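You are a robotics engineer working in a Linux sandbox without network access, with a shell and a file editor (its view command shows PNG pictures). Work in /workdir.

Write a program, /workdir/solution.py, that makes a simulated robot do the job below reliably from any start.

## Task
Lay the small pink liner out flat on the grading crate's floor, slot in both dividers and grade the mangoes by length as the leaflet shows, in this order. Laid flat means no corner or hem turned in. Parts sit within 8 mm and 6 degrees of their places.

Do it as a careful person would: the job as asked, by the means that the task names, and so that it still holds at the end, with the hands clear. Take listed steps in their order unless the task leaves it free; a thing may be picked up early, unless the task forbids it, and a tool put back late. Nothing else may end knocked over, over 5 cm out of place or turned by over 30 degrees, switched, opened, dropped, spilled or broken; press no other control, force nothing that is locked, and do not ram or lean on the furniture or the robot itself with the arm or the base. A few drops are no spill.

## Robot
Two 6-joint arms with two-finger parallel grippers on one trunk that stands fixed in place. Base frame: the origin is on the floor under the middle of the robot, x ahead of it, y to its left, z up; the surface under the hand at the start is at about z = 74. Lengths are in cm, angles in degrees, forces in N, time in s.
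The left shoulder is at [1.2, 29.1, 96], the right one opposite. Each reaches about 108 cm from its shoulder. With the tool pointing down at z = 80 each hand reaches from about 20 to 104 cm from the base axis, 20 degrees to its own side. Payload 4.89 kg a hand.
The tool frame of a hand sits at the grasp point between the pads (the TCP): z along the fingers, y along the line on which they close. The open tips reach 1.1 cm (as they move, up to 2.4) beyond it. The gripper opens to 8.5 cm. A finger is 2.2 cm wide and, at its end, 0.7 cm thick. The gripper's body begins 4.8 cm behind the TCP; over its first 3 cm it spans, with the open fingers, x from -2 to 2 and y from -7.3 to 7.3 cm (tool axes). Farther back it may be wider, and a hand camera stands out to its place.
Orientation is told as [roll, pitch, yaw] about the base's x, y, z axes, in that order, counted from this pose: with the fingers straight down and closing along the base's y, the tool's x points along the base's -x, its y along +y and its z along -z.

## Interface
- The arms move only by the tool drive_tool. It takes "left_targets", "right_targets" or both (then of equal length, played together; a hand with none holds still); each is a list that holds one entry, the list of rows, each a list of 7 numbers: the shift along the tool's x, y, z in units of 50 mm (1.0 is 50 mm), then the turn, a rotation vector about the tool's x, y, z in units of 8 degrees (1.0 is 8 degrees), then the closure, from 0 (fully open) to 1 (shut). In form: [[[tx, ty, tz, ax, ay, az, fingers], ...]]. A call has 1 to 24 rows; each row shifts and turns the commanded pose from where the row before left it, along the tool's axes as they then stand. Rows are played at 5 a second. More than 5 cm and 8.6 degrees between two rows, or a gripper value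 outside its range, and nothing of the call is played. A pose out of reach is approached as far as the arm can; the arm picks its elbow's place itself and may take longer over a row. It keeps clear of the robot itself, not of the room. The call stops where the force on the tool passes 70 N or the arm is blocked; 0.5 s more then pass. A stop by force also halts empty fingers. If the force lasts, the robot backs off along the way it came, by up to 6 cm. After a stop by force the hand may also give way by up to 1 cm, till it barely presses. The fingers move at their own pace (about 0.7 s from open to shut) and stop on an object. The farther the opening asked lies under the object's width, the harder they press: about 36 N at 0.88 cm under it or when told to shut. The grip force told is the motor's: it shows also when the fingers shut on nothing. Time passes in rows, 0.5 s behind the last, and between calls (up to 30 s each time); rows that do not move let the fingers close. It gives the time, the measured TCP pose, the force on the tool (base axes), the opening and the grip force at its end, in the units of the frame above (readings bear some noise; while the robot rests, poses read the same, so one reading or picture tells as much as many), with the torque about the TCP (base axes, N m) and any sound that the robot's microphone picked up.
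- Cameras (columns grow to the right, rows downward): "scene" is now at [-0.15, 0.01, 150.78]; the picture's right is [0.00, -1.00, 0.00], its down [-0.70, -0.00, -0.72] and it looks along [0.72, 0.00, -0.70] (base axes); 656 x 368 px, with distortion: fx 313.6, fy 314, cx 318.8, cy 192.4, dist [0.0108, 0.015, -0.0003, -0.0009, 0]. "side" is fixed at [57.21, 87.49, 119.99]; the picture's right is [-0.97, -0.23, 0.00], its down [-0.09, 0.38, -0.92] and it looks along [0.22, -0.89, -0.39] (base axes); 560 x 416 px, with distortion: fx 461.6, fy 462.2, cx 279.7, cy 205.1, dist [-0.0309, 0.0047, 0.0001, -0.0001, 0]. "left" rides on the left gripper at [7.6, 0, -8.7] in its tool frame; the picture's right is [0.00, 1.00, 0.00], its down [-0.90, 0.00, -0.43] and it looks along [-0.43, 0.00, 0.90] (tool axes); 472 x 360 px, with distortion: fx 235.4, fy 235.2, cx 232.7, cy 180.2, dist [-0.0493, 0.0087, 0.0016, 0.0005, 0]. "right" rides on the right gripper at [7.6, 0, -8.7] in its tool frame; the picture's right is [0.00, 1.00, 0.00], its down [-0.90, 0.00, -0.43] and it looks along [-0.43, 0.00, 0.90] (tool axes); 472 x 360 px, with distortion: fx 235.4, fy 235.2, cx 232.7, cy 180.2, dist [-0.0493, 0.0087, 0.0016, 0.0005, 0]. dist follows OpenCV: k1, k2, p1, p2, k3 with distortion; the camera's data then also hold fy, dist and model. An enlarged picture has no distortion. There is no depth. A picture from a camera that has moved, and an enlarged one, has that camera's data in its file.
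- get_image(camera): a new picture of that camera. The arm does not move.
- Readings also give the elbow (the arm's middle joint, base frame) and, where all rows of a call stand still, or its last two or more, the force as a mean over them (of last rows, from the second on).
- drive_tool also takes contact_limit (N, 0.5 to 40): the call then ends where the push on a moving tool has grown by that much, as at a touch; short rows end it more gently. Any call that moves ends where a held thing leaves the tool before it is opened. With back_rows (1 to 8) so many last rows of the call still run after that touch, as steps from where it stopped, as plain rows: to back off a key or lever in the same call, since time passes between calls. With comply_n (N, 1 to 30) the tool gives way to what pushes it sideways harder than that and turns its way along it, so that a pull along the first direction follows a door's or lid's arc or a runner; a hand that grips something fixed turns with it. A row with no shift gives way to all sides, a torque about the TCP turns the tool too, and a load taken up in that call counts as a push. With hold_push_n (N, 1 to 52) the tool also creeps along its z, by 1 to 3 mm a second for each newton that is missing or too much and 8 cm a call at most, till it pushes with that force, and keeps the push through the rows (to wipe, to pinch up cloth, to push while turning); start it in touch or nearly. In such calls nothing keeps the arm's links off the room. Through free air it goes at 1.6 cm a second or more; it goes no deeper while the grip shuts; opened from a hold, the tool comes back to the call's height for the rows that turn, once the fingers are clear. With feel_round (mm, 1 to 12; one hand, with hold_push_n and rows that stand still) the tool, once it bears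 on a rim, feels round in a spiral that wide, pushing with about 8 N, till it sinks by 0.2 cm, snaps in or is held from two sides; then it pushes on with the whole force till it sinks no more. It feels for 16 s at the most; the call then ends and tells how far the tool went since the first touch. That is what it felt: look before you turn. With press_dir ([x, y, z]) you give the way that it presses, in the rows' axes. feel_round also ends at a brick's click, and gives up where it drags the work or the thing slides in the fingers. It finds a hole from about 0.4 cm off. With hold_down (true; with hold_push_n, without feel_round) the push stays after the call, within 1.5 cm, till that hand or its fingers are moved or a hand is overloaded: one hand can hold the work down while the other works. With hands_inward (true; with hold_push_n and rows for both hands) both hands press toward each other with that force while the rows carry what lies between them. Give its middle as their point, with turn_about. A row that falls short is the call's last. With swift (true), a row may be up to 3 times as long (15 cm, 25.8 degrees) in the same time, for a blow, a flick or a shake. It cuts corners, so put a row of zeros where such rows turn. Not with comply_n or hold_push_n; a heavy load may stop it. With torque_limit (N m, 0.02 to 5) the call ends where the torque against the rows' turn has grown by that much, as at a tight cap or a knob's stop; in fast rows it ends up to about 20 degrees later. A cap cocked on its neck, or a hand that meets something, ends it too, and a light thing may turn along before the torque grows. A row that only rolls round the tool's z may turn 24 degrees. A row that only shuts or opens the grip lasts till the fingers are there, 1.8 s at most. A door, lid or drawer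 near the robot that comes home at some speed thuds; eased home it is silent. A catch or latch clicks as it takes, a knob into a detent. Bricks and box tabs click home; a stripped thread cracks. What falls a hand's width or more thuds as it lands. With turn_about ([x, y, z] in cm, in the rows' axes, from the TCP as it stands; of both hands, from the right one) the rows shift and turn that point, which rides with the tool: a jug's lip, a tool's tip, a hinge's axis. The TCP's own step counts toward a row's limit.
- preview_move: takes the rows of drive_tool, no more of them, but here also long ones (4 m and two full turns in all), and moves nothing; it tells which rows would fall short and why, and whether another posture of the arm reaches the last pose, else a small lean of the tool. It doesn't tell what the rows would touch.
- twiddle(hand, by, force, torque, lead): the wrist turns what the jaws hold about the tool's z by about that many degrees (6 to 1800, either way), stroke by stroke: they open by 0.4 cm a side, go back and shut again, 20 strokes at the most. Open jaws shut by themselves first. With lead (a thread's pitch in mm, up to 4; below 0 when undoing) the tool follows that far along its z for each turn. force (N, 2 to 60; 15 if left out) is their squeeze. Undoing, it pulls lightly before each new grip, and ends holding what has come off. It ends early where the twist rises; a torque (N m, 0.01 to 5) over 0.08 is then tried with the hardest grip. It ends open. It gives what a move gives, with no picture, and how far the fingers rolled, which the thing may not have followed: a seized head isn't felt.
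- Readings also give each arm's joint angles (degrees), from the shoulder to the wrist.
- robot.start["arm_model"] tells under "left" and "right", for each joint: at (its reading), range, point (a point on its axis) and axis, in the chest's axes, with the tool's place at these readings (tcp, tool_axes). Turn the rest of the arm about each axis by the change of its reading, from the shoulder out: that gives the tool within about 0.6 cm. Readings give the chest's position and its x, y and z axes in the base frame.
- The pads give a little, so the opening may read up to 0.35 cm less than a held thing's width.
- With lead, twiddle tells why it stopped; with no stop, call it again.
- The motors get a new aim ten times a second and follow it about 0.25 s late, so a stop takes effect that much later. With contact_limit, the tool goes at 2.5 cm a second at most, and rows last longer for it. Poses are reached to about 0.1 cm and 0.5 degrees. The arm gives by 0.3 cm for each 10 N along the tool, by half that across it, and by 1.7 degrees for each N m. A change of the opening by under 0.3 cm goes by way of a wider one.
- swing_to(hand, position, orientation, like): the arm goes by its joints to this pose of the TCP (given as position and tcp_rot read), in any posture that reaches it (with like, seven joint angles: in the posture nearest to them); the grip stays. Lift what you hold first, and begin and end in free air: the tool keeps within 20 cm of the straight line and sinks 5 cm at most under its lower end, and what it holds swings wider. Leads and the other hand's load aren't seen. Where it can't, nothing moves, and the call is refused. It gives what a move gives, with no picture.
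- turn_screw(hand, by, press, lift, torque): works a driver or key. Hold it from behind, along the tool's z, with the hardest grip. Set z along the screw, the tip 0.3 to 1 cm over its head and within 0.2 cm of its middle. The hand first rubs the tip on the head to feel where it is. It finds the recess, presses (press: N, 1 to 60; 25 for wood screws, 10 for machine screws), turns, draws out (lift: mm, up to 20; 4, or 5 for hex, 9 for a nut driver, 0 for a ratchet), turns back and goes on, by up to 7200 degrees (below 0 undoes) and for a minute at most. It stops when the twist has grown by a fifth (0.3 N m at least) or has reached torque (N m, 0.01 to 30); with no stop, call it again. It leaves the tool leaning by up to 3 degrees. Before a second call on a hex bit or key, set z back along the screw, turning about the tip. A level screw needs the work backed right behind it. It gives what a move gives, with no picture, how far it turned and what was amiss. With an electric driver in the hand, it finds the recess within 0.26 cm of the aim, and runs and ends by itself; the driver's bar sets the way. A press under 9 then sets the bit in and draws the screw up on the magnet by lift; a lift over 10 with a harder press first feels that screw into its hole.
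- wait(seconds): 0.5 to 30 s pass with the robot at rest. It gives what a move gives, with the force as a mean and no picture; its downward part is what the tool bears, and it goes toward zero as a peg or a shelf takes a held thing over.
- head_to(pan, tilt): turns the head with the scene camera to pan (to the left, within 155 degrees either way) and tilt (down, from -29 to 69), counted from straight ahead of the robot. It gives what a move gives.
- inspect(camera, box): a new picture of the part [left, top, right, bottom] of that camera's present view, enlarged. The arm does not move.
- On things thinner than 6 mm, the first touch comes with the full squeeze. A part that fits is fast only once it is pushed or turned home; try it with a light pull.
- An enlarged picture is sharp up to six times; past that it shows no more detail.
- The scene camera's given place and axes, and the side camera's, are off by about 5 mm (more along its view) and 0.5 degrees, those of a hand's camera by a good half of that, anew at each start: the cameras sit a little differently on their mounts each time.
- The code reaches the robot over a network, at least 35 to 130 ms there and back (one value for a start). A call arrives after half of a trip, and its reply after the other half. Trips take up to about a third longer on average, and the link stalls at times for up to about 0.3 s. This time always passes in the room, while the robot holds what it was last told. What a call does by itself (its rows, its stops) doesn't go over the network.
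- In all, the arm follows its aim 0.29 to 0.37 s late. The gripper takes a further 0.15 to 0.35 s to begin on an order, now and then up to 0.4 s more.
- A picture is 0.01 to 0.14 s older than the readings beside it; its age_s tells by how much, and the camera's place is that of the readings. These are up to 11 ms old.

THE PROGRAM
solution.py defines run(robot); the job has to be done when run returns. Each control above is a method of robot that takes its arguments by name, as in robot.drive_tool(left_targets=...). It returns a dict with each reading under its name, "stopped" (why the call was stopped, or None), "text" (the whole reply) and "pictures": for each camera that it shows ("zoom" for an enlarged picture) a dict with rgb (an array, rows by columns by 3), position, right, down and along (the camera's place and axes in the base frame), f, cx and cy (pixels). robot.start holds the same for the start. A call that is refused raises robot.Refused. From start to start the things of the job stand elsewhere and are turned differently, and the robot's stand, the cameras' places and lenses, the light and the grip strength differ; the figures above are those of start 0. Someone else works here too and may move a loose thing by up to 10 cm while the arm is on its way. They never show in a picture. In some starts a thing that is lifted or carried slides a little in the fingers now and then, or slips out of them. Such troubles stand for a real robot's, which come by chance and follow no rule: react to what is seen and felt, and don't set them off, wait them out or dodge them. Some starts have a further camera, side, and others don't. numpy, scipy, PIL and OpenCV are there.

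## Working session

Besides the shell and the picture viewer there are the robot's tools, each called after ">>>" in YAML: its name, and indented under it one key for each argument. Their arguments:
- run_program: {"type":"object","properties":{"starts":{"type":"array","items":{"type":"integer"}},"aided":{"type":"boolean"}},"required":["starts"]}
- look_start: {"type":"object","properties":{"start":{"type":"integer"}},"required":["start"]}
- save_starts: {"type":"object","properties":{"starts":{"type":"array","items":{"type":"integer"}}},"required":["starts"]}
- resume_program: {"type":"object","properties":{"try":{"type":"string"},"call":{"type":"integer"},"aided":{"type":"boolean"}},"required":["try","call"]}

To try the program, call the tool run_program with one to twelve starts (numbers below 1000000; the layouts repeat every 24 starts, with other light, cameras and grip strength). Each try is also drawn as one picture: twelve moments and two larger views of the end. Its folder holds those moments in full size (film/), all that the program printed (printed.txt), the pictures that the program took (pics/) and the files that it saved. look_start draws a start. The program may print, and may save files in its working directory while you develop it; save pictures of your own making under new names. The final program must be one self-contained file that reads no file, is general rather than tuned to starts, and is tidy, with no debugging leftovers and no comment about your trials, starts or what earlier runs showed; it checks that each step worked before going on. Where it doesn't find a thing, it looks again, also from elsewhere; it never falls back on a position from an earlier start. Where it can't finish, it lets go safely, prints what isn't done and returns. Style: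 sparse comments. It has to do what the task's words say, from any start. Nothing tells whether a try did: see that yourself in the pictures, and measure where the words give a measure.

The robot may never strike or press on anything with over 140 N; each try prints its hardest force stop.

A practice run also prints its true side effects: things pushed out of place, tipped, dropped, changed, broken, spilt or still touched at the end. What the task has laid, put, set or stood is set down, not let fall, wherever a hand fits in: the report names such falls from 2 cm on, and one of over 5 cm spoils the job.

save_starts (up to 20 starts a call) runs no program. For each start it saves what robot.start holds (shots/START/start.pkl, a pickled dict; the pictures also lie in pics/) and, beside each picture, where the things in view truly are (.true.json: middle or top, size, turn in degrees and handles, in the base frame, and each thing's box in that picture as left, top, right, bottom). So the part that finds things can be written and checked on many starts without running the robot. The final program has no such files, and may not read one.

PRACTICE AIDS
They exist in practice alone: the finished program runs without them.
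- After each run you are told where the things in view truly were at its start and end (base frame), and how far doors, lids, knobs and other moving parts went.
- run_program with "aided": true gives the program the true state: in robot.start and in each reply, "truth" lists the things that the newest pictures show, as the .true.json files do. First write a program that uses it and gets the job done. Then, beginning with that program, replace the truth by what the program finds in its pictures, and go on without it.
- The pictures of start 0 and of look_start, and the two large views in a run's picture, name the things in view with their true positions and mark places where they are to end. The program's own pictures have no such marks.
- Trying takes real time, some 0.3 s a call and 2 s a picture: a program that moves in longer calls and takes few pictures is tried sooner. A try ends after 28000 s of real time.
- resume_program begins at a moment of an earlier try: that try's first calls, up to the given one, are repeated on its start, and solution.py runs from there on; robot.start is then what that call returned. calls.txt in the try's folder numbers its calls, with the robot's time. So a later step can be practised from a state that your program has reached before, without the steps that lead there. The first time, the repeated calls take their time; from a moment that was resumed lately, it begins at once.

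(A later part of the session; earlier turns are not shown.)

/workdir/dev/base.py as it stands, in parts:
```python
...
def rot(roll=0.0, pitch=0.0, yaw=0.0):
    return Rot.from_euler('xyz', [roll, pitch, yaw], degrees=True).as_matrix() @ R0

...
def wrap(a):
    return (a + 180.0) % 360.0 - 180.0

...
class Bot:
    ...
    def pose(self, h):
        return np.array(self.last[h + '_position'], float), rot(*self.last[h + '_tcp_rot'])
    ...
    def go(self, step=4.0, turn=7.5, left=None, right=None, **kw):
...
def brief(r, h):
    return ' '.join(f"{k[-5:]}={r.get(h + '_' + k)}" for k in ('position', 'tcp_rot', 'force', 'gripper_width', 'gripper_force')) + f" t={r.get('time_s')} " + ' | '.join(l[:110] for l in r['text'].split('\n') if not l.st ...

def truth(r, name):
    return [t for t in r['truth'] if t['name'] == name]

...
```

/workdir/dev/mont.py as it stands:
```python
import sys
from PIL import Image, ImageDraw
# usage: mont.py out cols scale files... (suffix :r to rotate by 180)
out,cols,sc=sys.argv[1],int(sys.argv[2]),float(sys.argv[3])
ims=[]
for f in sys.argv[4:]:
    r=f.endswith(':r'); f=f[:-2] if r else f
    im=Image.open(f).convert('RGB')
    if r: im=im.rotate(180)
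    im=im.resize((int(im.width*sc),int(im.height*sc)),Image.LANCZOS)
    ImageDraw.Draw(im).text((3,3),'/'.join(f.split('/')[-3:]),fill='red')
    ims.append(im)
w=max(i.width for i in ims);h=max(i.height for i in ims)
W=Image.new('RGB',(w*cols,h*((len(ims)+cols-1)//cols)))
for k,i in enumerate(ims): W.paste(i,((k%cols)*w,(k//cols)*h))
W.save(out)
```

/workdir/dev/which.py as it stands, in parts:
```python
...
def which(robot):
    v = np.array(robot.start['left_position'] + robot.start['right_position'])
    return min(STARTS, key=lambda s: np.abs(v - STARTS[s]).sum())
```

View /workdir/dev/m.png

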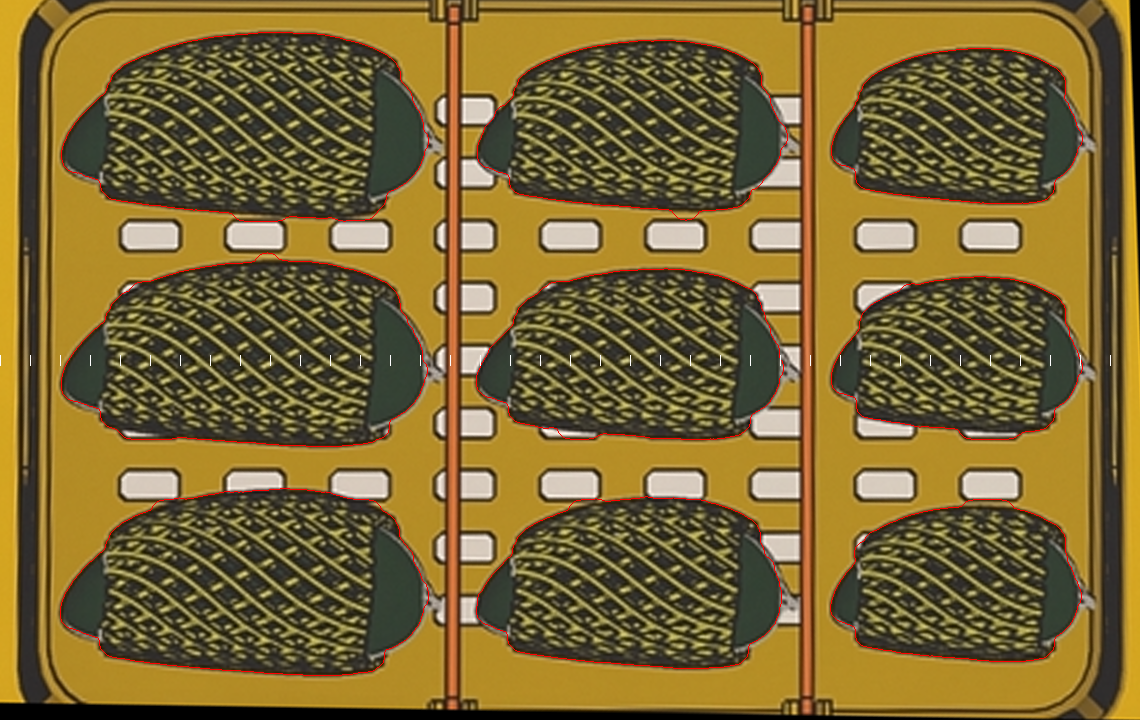

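```bash
cd /workdir; cat dev/base.py dev/which.py > solution.py; cat >> solution.py <<'E'

def near(r, c):
    t = min((t for t in r['truth'] if 'mango' in t['name']), key=lambda t: np.hypot(t['centre'][0] - c[0], t['centre'][1] - c[1]))
    return t
def ms(t): return (t['centre'], t['yaw'], t['tilt'])

def run(robot):
    b = Bot(robot)
    s = which(robot)
    if s == 0:
        b.go(left=[([60, 40, 105], rot())], right=[([79, -3, 100], rot(0, 0, 0), 1)])
        for z in (78, 81, 84):
            b.go(right=[([79, -3, z + 2.4], rot(0, 0, 90)), ([85, -4.5, z + 2.4], rot(-35, 0, 90) if False else None)])
            R = rot(0, 0, 90); R = Rot.from_euler('y', -35, degrees=True).as_matrix() @ R
            tip = np.array([88.5, -4.5, z])
            b.go(right=[(tip - 2.4 * R[:, 2], R)])
            r = b.go(step=0.2, right=[(tip - 2.4 * R[:, 2] + [4, 0, 0], R)], contact_limit=2)
            p, R = b.pose('right'); print('tip corner', p + 2.4 * R[:, 2] + 0.75 * np.array([np.cos(np.radians(35)), 0, np.sin(np.radians(35))]), brief(r, 'right'))
            b.go(right=[([85, -4.5, z + 2.4], R)])
        b.go(right=[([79, -3, 100], None), ([55, -45, 105], rot())])
        D = truth(robot.start, 'crate divider')
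        for d, sx in zip(D, (-3.85, 7.9)):
            c = np.array(d['centre']); R = rot(0, 0, d['yaw'])
            b.go(left=[([*c[:2], 95], R, 0.72), ([*c[:2], 86], R)])
            robot.get_image(camera='left')
            r = b.go(step=1, left=[([*c[:2], 83.5], R)]); print(brief(r, 'left'))
            r = b.go(left=[(None, None, 1)]); print(brief(r, 'left'))
            r = b.go(step=2, left=[([*c[:2], 96], R)]); print(brief(r, 'left'))
            t = [79, -3 - sx]
            r = b.go(left=[([*t, 96], rot()), (None, None, None, 2)])
            r = b.go(left=[([*t, 93], rot()), (None, None, None, 2)])
            r = robot.get_image(camera='left'); print([(t['centre'], t['yaw'], t['tilt']) for t in truth(r, 'crate divider')])
            r = b.go(step=0.5, left=[([*t, 83], rot())], contact_limit=8); print(brief(r, 'left'))
            r = b.go(left=[(None, None, 0.7)])
            r = b.go(left=[([*t, 96], rot())])
            r = robot.get_image(camera='left'); print([(t['centre'], t['yaw'], t['tilt']) for t in truth(r, 'crate divider')])
        return
    kind = {10: 'long', 15: 'medium', 18: 'short'}[s]
    M = truth(robot.start, kind + ' netted mango')
    m = min(M, key=lambda t: t['centre'][0] + (100 if t['centre'][1] > -35 else 0))
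    print(ms(m))
    c = np.array(m['centre']); yaw = wrap(m['yaw'] * 2) / 2
    g = 1 - (m['size'][1] + 1.6) / 8.54
    b.go(left=[([60, 40, 105], rot())], right=[([*c[:2], 95], rot(0, 0, yaw), g), (c + [0, 0, 1], None)])
    r = b.go(right=[(None, None, 1 - (m['size'][1] - 0.6) / 8.54)]); print(brief(r, 'right'))
    r = b.go(right=[([*c[:2], 92], None)]); print(brief(r, 'right'))
    r = robot.get_image(camera='right'); print('held', ms(near(r, c)))
    c = np.array([79, -3, c[2] + 0.8])
    for phi in (20, -20, 10, -10, 0):
        R = rot(phi, 0, 0)
        r = b.go(right=[([*c[:2], 92], R), (c - R[:, 2] + [0, 0, 0.8], R)])
        r = b.go(step=0.2, right=[(c - R[:, 2] - [0, 0, 0.5], R)], contact_limit=1.5)
        r = robot.get_image(camera='right'); print(phi, 'down', ms(near(r, c)), brief(b.last, 'right')[:100])
        r = b.go(right=[(None, None, g)])
        r = robot.get_image(camera='right'); print('open', ms(near(r, c)))
        r = b.go(right=[(b.pose('right')[0] - 8 * R[:, 2], None)])
        r = robot.get_image(camera='right'); print('clear', ms(near(r, c)))
        robot.wait(seconds=3)
        r = robot.get_image(camera='right'); m = near(r, c); print('rest', ms(m))
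        q = np.array(m['centre']); yaw = wrap(m['yaw'] * 2) / 2
        b.go(right=[(q + [0, 0, 8], rot(0, 0, yaw), g), (q + [0, 0, 1], None)])
        r = b.go(right=[(None, None, 1 - (m['size'][1] - 0.6) / 8.54)])
        r = b.go(right=[([*q[:2], 92], None)])
E
```

```text
(no output)
```

>>> run_program:
  starts: [0,10,15,18]
  aided: true

```text
start 0: the program ran to its end; ended at 74 s after 38 calls; force stops 0; side effects: none; picture: runs/010_start0/film.png
truly, at the start (base frame, cm): small pink liner middle [80.0, 40.5, 74.1], its own corners [[63.9, 29.5, 74.0], [96.8, 30.7, 74.0], [96.1, 51.5, 74.0], [63.1, 50.4, 74.0]], 100% lying open; grading crate's floor top [79.0, -3.0, 74.8], turned -90.0 degrees; crate divider middle [88.2, 25.7, 79.1], turned -6.0 degrees; crate divider middle [87.8, 22.1, 79.1], turned -6.0 degrees; long netted mango middle [69.4, -30.0, 76.5], turned 7.0 degrees; long netted mango middle [96.4, -39.7, 76.5], turned 174.0 degrees; long netted mango middle [80.7, -50.7, 76.5], turned -21.0 degrees; medium netted mango middle [84.3, -30.4, 76.3], turned -176.0 degrees; medium netted mango middle [68.1, -39.0, 76.3], turned -3.0 degrees; medium netted mango middle [98.2, -51.1, 76.3], turned 7.0 degrees; short netted mango middle [105.5, -20.4, 76.1], turned 14.0 degrees; short netted mango middle [80.2, -39.7, 76.1], turned 180.0 degrees; short netted mango middle [65.8, -50.4, 76.1], turned 164.0 degrees; grading crate middle [79.0, -3.0, 79.5], turned -90.0 degrees
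truly, at the end (base frame, cm): small pink liner middle [80.0, 40.5, 74.1], its own corners [[63.9, 29.5, 74.0], [96.8, 30.7, 74.0], [96.1, 51.5, 74.0], [63.1, 50.4, 74.0]], 100% lying open; grading crate's floor top [78.6, -15.3, 74.8], turned -89.0 degrees; crate divider middle [78.1, -11.7, 83.0], turned 0.0 degrees; crate divider middle [79.9, -11.2, 84.3], turned -1.0 degrees; long netted mango middle [70.7, -37.3, 76.7], turned -3.0 degrees; long netted mango middle [96.4, -39.7, 76.5], turned 174.0 degrees; long netted mango middle [80.7, -50.7, 76.5], turned -21.0 degrees; medium netted mango middle [84.3, -36.9, 76.4], turned -177.0 degrees; medium netted mango middle [68.1, -42.3, 76.3], turned -20.0 degrees; medium netted mango middle [98.2, -51.1, 76.3], turned 7.0 degrees; short netted mango middle [105.5, -20.4, 76.1], turned 14.0 degrees; short netted mango middle [80.1, -41.5, 76.1], turned 174.0 degrees; short netted mango middle [65.8, -50.4, 76.1], turned 164.0 degrees; grading crate middle [78.6, -15.3, 79.5], turned -89.0 degrees; grading leaflet middle [112.8, 6.5, 87.3], turned -89.0 degrees; divider holder middle [88.0, 23.9, 75.1], turned -6.0 degrees
tip corner [91.74123215 -4.43441671 78.43146404] ition=[89.74, -4.43, 79.96] p_rot=[-35.3, 0.2, 90.1] force=[0.5, 0.1, -1.0] width=0.0 force=27.1 t=12.3 stopped in row 16 (right hand): the force on the tool changed by as much as was asked; the commanded pose now 
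tip corner [92.1840625  -4.50926982 81.38943623] ition=[90.2, -4.5, 82.93] p_rot=[-34.8, 0.2, 89.9] force=[0.7, 0.1, -0.1] width=0.0 force=27.4 t=21.7 stopped in row 18 (right hand): the force on the tool changed by as much as was asked; the commanded pose now 
tip corner [92.98751204 -4.3776034  84.45181783] ition=[91.0, -4.38, 85.99] p_rot=[-34.9, 0.0, 90.1] force=[-1.5, -0.4, 0.6] width=0.0 force=27.8 t=31.8 
ition=[88.29, 25.7, 83.44] p_rot=[0.3, -0.1, -5.9] force=[-0.5, 0.1, 0.0] width=2.29 force=0.0 t=42.0 
ition=[88.28, 25.69, 83.43] p_rot=[0.2, -0.1, -5.9] force=[-0.7, -0.2, -0.5] width=0.4 force=32.8 t=43.4 
ition=[88.07, 25.68, 95.99] p_rot=[0.2, 0.2, -5.9] force=[-0.5, 0.5, -0.7] width=0.4 force=32.2 t=45.6 
[([78.9, 0.9, 88.6], 0.0, 0), ([87.8, 22.1, 79.1], -6.0, 0)]
ition=[78.95, 0.81, 87.38] p_rot=[-0.1, -0.3, 0.2] force=[0.6, -0.1, -4.8] width=0.4 force=32.1 t=53.1 stopped in row 14 (left hand): the force on the tool changed by as much as was asked; the commanded pose now l
[([78.9, 0.8, 83.0], 0.0, 0), ([87.8, 22.1, 79.1], -6.0, 0)]
ition=[87.75, 22.06, 83.43] p_rot=[0.0, -0.2, -5.9] force=[-0.3, 0.1, -1.2] width=2.38 force=0.0 t=60.6 
ition=[87.74, 22.07, 83.41] p_rot=[0.0, -0.2, -5.9] force=[0.7, 0.7, 0.4] width=0.41 force=31.8 t=62.3 
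ition=[87.73, 22.11, 96.03] p_rot=[0.0, -0.2, -5.9] force=[-0.2, 0.2, -1.7] width=0.41 force=31.5 t=64.5 
[([77.4, -11.2, 83.0], 0.0, 3), ([79.3, -10.9, 89.1], 0.0, 3)]
ition=[79.04, -11.22, 90.18] p_rot=[-0.4, -0.2, -0.5] force=[-0.6, -0.3, 0.7] width=0.41 force=31.7 t=71.1 stopped in row 9 (left hand): the force on the tool changed by as much as was asked; the commanded pose now li
[([78.1, -11.7, 83.0], 0.0, 2), ([79.9, -11.2, 84.3], -1.0, 28)]

start 10: the program ran to its end; ended at 90 s after 64 calls; force stops 0; side effects: grade long2 is still touched; picture: runs/010_start10/film.png
truly, at the start (base frame, cm): small pink liner middle [80.0, 40.5, 74.1], its own corners [[63.9, 29.5, 74.0], [96.9, 30.6, 74.0], [96.1, 51.5, 74.0], [63.2, 50.4, 74.0]], 100% lying open; grading crate's floor top [79.0, -3.0, 74.8], turned -90.0 degrees; crate divider middle [77.3, 25.9, 79.1], turned -11.0 degrees; crate divider middle [76.7, 22.3, 79.1], turned -11.0 degrees; long netted mango middle [67.8, -29.0, 76.5], turned -3.0 degrees; long netted mango middle [96.6, -39.7, 76.5], turned -174.0 degrees; long netted mango middle [80.9, -47.2, 76.5], turned -2.0 degrees; medium netted mango middle [81.6, -29.0, 76.3], turned -176.0 degrees; medium netted mango middle [68.2, -38.8, 76.3], turned -4.0 degrees; medium netted mango middle [104.7, -48.4, 76.3], turned 4.0 degrees; short netted mango middle [104.3, -29.7, 76.1], turned -15.0 degrees; short netted mango middle [79.9, -38.5, 76.1], turned -174.0 degrees; short netted mango middle [68.0, -52.6, 76.1], turned 172.0 degrees; divider holder middle [77.0, 24.1, 75.1], turned -11.0 degrees; grading crate middle [79.0, -3.0, 79.5], turned -90.0 degrees
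truly, at the end (base frame, cm): small pink liner middle [80.0, 40.5, 74.1], its own corners [[63.9, 29.5, 74.0], [96.9, 30.6, 74.0], [96.1, 51.5, 74.0], [63.2, 50.4, 74.0]], 100% lying open; grading crate's floor top [79.0, -3.0, 74.8], turned -90.0 degrees; crate divider middle [77.3, 25.9, 79.1], turned -11.0 degrees; crate divider middle [76.7, 22.3, 79.1], turned -11.0 degrees; long netted mango middle [67.8, -29.0, 76.5], turned -3.0 degrees; long netted mango middle [96.6, -39.7, 76.5], turned -174.0 degrees; long netted mango middle [78.7, -2.8, 91.0], turned -1.0 degrees; medium netted mango middle [81.6, -29.0, 76.3], turned -176.0 degrees; medium netted mango middle [68.2, -38.8, 76.3], turned -4.0 degrees; medium netted mango middle [104.7, -48.4, 76.3], turned 4.0 degrees; short netted mango middle [104.3, -29.7, 76.1], turned -15.0 degrees; short netted mango middle [79.9, -38.5, 76.1], turned -174.0 degrees; short netted mango middle [68.0, -52.6, 76.1], turned 172.0 degrees; grading crate middle [79.0, -3.0, 79.5], turned -90.0 degrees; divider holder middle [77.0, 24.1, 75.1], turned -11.0 degrees; grading leaflet middle [110.3, 1.2, 87.3], turned -84.0 degrees
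([80.9, -47.2, 76.5], -2.0, 6)
ition=[80.78, -47.17, 77.38] p_rot=[0.1, 0.1, -2.0] force=[0.1, 0.5, -0.2] width=5.44 force=5.5 t=5.5 
ition=[81.08, -47.32, 91.99] p_rot=[0.1, 0.1, -2.0] force=[-0.2, 0.4, -2.3] width=5.44 force=4.6 t=7.0 
held ([81.2, -47.3, 91.1], -2.0, 6)
20 down ([79.1, -3.1, 77.4], -2.0, 20) ition=[79.02, -3.34, 78.24] p_rot=[19.9, -0.1, -0.3] force=[-0.7, -0.3, -0.9] width=5.44 force=5.3 t
open ([79.3, -2.9, 77.3], -1.0, 16)
clear ([79.3, -2.9, 77.3], -1.0, 16)
rest ([79.3, -2.9, 77.3], -1.0, 16)
-20 down ([79.0, -3.1, 77.4], 0.0, 5) ition=[79.06, -2.85, 78.23] p_rot=[-19.9, -0.1, -0.1] force=[0.5, -0.2, -0.6] width=5.5 force=7.2 t=
open ([78.8, -3.2, 77.3], 1.0, 6)
clear ([78.8, -3.2, 77.3], 1.0, 6)
rest ([78.8, -3.2, 77.3], 1.0, 6)
10 down ([79.0, -2.9, 77.4], -1.0, 10) ition=[79.04, -3.02, 78.32] p_rot=[9.8, 0.2, 0.1] force=[-0.2, 0.6, -1.6] width=5.45 force=4.4 t=46.
open ([79.2, -3.2, 77.3], -1.0, 16)
clear ([79.2, -3.2, 77.3], -1.0, 16)
rest ([79.2, -3.2, 77.3], -1.0, 16)
-10 down ([78.9, -3.0, 77.4], 0.0, 6) ition=[79.01, -2.82, 78.56] p_rot=[-9.8, 0.1, 0.1] force=[-0.7, -1.0, 0.6] width=5.56 force=7.9 t=62
open ([78.7, -2.7, 77.3], 0.0, 6)
clear ([78.7, -2.7, 77.3], 0.0, 6)
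rest ([78.7, -2.7, 77.3], 0.0, 6)
0 down ([79.0, -2.9, 77.3], 0.0, 6) ition=[79.03, -2.9, 78.3] p_rot=[-0.2, 0.0, 0.0] force=[-0.2, 0.2, 1.2] width=5.49 force=4.8 t=77.5 
open ([79.0, -2.9, 77.3], 0.0, 6)
clear ([79.0, -2.9, 77.3], 0.0, 6)
rest ([79.0, -2.9, 77.3], 0.0, 6)

start 15: the program ran to its end; ended at 86 s after 64 calls; force stops 0; side effects: grade medium1 is still touched; picture: runs/010_start15/film.png
truly, at the start (base frame, cm): small pink liner middle [80.0, 40.5, 74.1], its own corners [[63.9, 29.5, 74.0], [96.8, 30.7, 74.0], [96.1, 51.5, 74.0], [63.1, 50.4, 74.0]], 100% lying open; grading crate's floor top [79.0, -3.0, 74.8], turned -90.0 degrees; crate divider middle [87.8, 25.8, 79.1], turned -8.0 degrees; crate divider middle [87.3, 22.2, 79.1], turned -8.0 degrees; long netted mango middle [67.8, -28.4, 76.5], turned 4.0 degrees; long netted mango middle [93.8, -39.2, 76.5], turned 178.0 degrees; long netted mango middle [80.9, -52.2, 76.5], turned -4.0 degrees; medium netted mango middle [81.8, -29.2, 76.3], turned 164.0 degrees; medium netted mango middle [68.6, -37.1, 76.3], turned -9.0 degrees; medium netted mango middle [95.7, -49.0, 76.3], turned -18.0 degrees; short netted mango middle [98.2, -28.4, 76.1], turned 2.0 degrees; short netted mango middle [81.6, -39.6, 76.1], turned -180.0 degrees; short netted mango middle [66.9, -47.0, 76.1], turned 169.0 degrees; grading crate middle [79.0, -3.0, 79.5], turned -90.0 degrees
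truly, at the end (base frame, cm): small pink liner middle [80.0, 40.5, 74.1], its own corners [[63.9, 29.5, 74.0], [96.8, 30.7, 74.0], [96.1, 51.5, 74.0], [63.1, 50.4, 74.0]], 100% lying open; grading crate's floor top [79.0, -3.0, 74.8], turned -90.0 degrees; crate divider middle [87.8, 25.8, 79.1], turned -8.0 degrees; crate divider middle [87.3, 22.2, 79.1], turned -8.0 degrees; long netted mango middle [67.8, -28.4, 76.5], turned 4.0 degrees; long netted mango middle [93.8, -39.2, 76.5], turned 178.0 degrees; long netted mango middle [80.9, -52.2, 76.5], turned -4.0 degrees; medium netted mango middle [81.8, -29.2, 76.3], turned 164.0 degrees; medium netted mango middle [78.9, -3.2, 90.9], turned 1.0 degrees; medium netted mango middle [95.7, -49.0, 76.3], turned -18.0 degrees; short netted mango middle [98.2, -28.4, 76.1], turned 2.0 degrees; short netted mango middle [81.6, -39.6, 76.1], turned -180.0 degrees; short netted mango middle [66.9, -47.0, 76.1], turned 169.0 degrees; grading crate middle [79.0, -3.0, 79.5], turned -90.0 degrees; divider holder middle [87.6, 24.0, 75.1], turned -8.0 degrees; grading leaflet middle [114.3, -15.4, 87.3], turned -92.0 degrees
([68.6, -37.1, 76.3], -9.0, 6)
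ition=[68.65, -37.04, 77.35] p_rot=[-0.1, -0.1, -8.7] force=[-0.5, -0.4, 1.0] width=4.96 force=7.0 t=5.2 
ition=[68.75, -37.2, 92.11] p_rot=[-0.1, -0.1, -8.8] force=[-0.3, -0.1, -0.7] width=4.96 force=7.3 t=6.8 
held ([68.7, -37.2, 91.1], -9.0, 6)
20 down ([78.9, -3.0, 77.2], -2.0, 21) ition=[78.96, -3.33, 78.18] p_rot=[20.0, 0.0, -0.1] force=[0.8, 0.5, 0.4] width=4.96 force=6.7 t=12.
open ([79.1, -2.8, 77.1], -2.0, 16)
clear ([79.1, -2.8, 77.1], -2.0, 16)
rest ([79.1, -2.8, 77.1], -2.0, 16)
-20 down ([79.2, -2.7, 77.2], 1.0, 5) ition=[79.03, -2.45, 77.83] p_rot=[-19.8, -0.2, -0.1] force=[0.2, 0.8, -0.4] width=5.01 force=9.2 t=
open ([79.2, -3.5, 77.1], 0.0, 16)
clear ([79.2, -3.5, 77.1], 0.0, 16)
rest ([79.2, -3.5, 77.1], 0.0, 16)
10 down ([79.1, -3.1, 77.2], 1.0, 26) ition=[79.13, -3.28, 78.34] p_rot=[10.0, -0.3, 0.2] force=[-0.6, -0.1, -0.2] width=5.06 force=9.6 t=
open ([78.9, -3.4, 77.2], 0.0, 32)
clear ([78.9, -3.4, 77.2], 0.0, 32)
rest ([78.9, -3.4, 77.2], 0.0, 32)
-10 down ([79.0, -2.9, 77.2], 0.0, 26) ition=[79.1, -2.73, 78.02] p_rot=[-9.7, -0.2, 0.1] force=[1.3, -0.1, -1.2] width=4.89 force=6.0 t=59
open ([79.2, -2.5, 77.1], 0.0, 16)
clear ([79.2, -2.5, 77.1], 0.0, 16)
rest ([79.2, -2.5, 77.1], 0.0, 16)
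0 down ([79.1, -3.2, 77.1], 1.0, 16) ition=[78.98, -3.17, 78.17] p_rot=[0.2, -0.1, 0.0] force=[-1.4, -0.5, 0.9] width=5.03 force=9.9 t=74
open ([79.0, -3.2, 77.1], 1.0, 16)
clear ([79.0, -3.2, 77.1], 1.0, 16)
rest ([79.0, -3.2, 77.1], 1.0, 16)

start 18: the program ran to its end; ended at 85 s after 64 calls; force stops 0; side effects: grade short2 is still touched; picture: runs/010_start18/film.png
truly, at the start (base frame, cm): small pink liner middle [80.0, 40.5, 74.1], its own corners [[63.9, 29.5, 74.0], [96.8, 30.7, 74.0], [96.1, 51.5, 74.0], [63.1, 50.4, 74.0]], 100% lying open; grading crate's floor top [79.0, -3.0, 74.8], turned -90.0 degrees; crate divider middle [90.0, 25.8, 79.1], turned 1.0 degrees; crate divider middle [90.0, 22.2, 79.1], turned 1.0 degrees; long netted mango middle [67.3, -28.9, 76.5], turned 5.0 degrees; long netted mango middle [97.6, -38.9, 76.5], turned 178.0 degrees; long netted mango middle [80.7, -52.1, 76.5], turned 2.0 degrees; medium netted mango middle [82.4, -29.9, 76.3], turned 172.0 degrees; medium netted mango middle [68.2, -38.0, 76.3], turned -10.0 degrees; medium netted mango middle [94.7, -52.5, 76.3], turned 37.0 degrees; short netted mango middle [102.2, -28.9, 76.1], turned 8.0 degrees; short netted mango middle [82.0, -41.5, 76.1], turned -152.0 degrees; short netted mango middle [66.7, -49.2, 76.1], turned -157.0 degrees; grading crate middle [79.0, -3.0, 79.5], turned -90.0 degrees
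truly, at the end (base frame, cm): small pink liner middle [80.0, 40.5, 74.1], its own corners [[63.9, 29.5, 74.0], [96.8, 30.7, 74.0], [96.1, 51.5, 74.0], [63.1, 50.4, 74.0]], 100% lying open; grading crate's floor top [79.0, -3.0, 74.8], turned -90.0 degrees; crate divider middle [90.0, 25.8, 79.1], turned 1.0 degrees; crate divider middle [90.0, 22.2, 79.1], turned 1.0 degrees; long netted mango middle [67.3, -28.9, 76.5], turned 5.0 degrees; long netted mango middle [97.6, -38.9, 76.5], turned 178.0 degrees; long netted mango middle [80.7, -52.1, 76.5], turned 2.0 degrees; medium netted mango middle [82.4, -29.9, 76.3], turned 172.0 degrees; medium netted mango middle [68.2, -38.0, 76.3], turned -10.0 degrees; medium netted mango middle [94.7, -52.5, 76.3], turned 37.0 degrees; short netted mango middle [102.2, -28.9, 76.1], turned 8.0 degrees; short netted mango middle [82.0, -41.5, 76.1], turned -152.0 degrees; short netted mango middle [79.0, -3.0, 90.7], turned 179.0 degrees; grading crate middle [79.0, -3.0, 79.5], turned -90.0 degrees; divider holder middle [90.0, 24.0, 75.1], turned 1.0 degrees; grading leaflet middle [113.3, -1.7, 87.3], turned -93.0 degrees
([66.7, -49.2, 76.1], -157.0, 16)
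ition=[66.84, -49.22, 77.18] p_rot=[-0.1, 0.0, 23.1] force=[-0.2, -0.1, 0.3] width=4.51 force=13.8 t=4.8 
ition=[66.63, -49.11, 91.96] p_rot=[-0.1, 0.0, 23.1] force=[0.7, 0.4, -0.9] width=4.51 force=13.7 t=6.4 
held ([66.5, -49.1, 90.9], -156.0, 16)
20 down ([78.9, -3.0, 77.0], -179.0, 5) ition=[79.02, -3.37, 77.97] p_rot=[19.9, 0.1, 0.1] force=[-0.8, -0.1, 0.7] width=4.51 force=14.0 t=1
open ([79.2, -2.9, 76.9], -179.0, 7)
clear ([79.2, -2.9, 76.9], -179.0, 7)
rest ([79.2, -2.9, 76.9], -179.0, 7)
-20 down ([78.7, -3.0, 77.0], 176.0, 21) ition=[78.86, -2.65, 77.94] p_rot=[-19.8, 0.1, -0.1] force=[-0.1, -1.1, 0.5] width=4.46 force=7.0 t=
open ([78.5, -3.2, 76.9], 177.0, 16)
clear ([78.5, -3.2, 76.9], 177.0, 16)
rest ([78.5, -3.2, 76.9], 177.0, 16)
10 down ([78.9, -3.1, 77.0], -179.0, 6) ition=[78.99, -3.28, 77.97] p_rot=[10.1, 0.1, 0.1] force=[0.2, -0.6, 0.2] width=4.57 force=12.0 t=43
open ([79.1, -3.3, 76.9], -178.0, 7)
clear ([79.1, -3.3, 76.9], -178.0, 7)
rest ([79.1, -3.3, 76.9], -178.0, 7)
-10 down ([79.2, -2.9, 77.0], -180.0, 12) ition=[78.96, -2.8, 77.82] p_rot=[-9.8, 0.2, -0.1] force=[-0.6, 0.3, -0.5] width=4.44 force=8.8 t=58
open ([78.9, -2.7, 76.9], 180.0, 16)
clear ([78.9, -2.7, 76.9], 180.0, 16)
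rest ([78.9, -2.7, 76.9], 180.0, 16)
0 down ([79.0, -3.0, 76.9], 179.0, 16) ition=[79.09, -3.07, 77.89] p_rot=[-0.1, -0.2, -0.1] force=[-0.3, 0.4, 1.5] width=4.57 force=12.4 t=
open ([79.0, -3.0, 76.9], 179.0, 16)
clear ([79.0, -3.0, 76.9], 179.0, 16)
rest ([79.0, -3.0, 76.9], 179.0, 16)
```

```bash
cd /workdir; head -3 runs/010_start0/printed.txt | cut -c1-200; for s in 10 15 18; do head -6 runs/010_start$s/printed.txt | cut -c1-150; done; P=runs/010_start0/pics; L=($(ls $P/*left.png));  F="${L[1]}:r ${L[2]}:r ${L[3]}:r ${L[6]}:r"; for s in 10 15; do R=($(ls runs/010_start$s/pics/*right.png)); F="$F ${R[1]}:r ${R[5]}:r"; done; python3 dev/mont.py dev/m2.png 4 0.9 $F
```

```text
tip corner [91.74123215 -4.43441671 78.43146404] ition=[89.74, -4.43, 79.96] p_rot=[-35.3, 0.2, 90.1] force=[0.5, 0.1, -1.0] width=0.0 force=27.1 t=12.3 stopped in row 16 (right hand): the force on th
tip corner [92.1840625  -4.50926982 81.38943623] ition=[90.2, -4.5, 82.93] p_rot=[-34.8, 0.2, 89.9] force=[0.7, 0.1, -0.1] width=0.0 force=27.4 t=21.7 stopped in row 18 (right hand): the force on the 
tip corner [92.98751204 -4.3776034  84.45181783] ition=[91.0, -4.38, 85.99] p_rot=[-34.9, 0.0, 90.1] force=[-1.5, -0.4, 0.6] width=0.0 force=27.8 t=31.8 
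([80.9, -47.2, 76.5], -2.0, 6)
ition=[80.78, -47.17, 77.38] p_rot=[0.1, 0.1, -2.0] force=[0.1, 0.5, -0.2] width=5.44 force=5.5 t=5.5 
ition=[81.08, -47.32, 91.99] p_rot=[0.1, 0.1, -2.0] force=[-0.2, 0.4, -2.3] width=5.44 force=4.6 t=7.0 
held ([81.2, -47.3, 91.1], -2.0, 6)
20 down ([79.1, -3.1, 77.4], -2.0, 20) ition=[79.02, -3.34, 78.24] p_rot=[19.9, -0.1, -0.3] force=[-0.7, -0.3, -0.9] width=5.44 force=5.3 t
open ([79.3, -2.9, 77.3], -1.0, 16)
([68.6, -37.1, 76.3], -9.0, 6)
ition=[68.65, -37.04, 77.35] p_rot=[-0.1, -0.1, -8.7] force=[-0.5, -0.4, 1.0] width=4.96 force=7.0 t=5.2 
ition=[68.75, -37.2, 92.11] p_rot=[-0.1, -0.1, -8.8] force=[-0.3, -0.1, -0.7] width=4.96 force=7.3 t=6.8 
held ([68.7, -37.2, 91.1], -9.0, 6)
20 down ([78.9, -3.0, 77.2], -2.0, 21) ition=[78.96, -3.33, 78.18] p_rot=[20.0, 0.0, -0.1] force=[0.8, 0.5, 0.4] width=4.96 force=6.7 t=12.
open ([79.1, -2.8, 77.1], -2.0, 16)
([66.7, -49.2, 76.1], -157.0, 16)
ition=[66.84, -49.22, 77.18] p_rot=[-0.1, 0.0, 23.1] force=[-0.2, -0.1, 0.3] width=4.51 force=13.8 t=4.8 
ition=[66.63, -49.11, 91.96] p_rot=[-0.1, 0.0, 23.1] force=[0.7, 0.4, -0.9] width=4.51 force=13.7 t=6.4 
held ([66.5, -49.1, 90.9], -156.0, 16)
20 down ([78.9, -3.0, 77.0], -179.0, 5) ition=[79.02, -3.37, 77.97] p_rot=[19.9, 0.1, 0.1] force=[-0.8, -0.1, 0.7] width=4.51 force=14.0 t=1
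open ([79.2, -2.9, 76.9], -179.0, 7)
```

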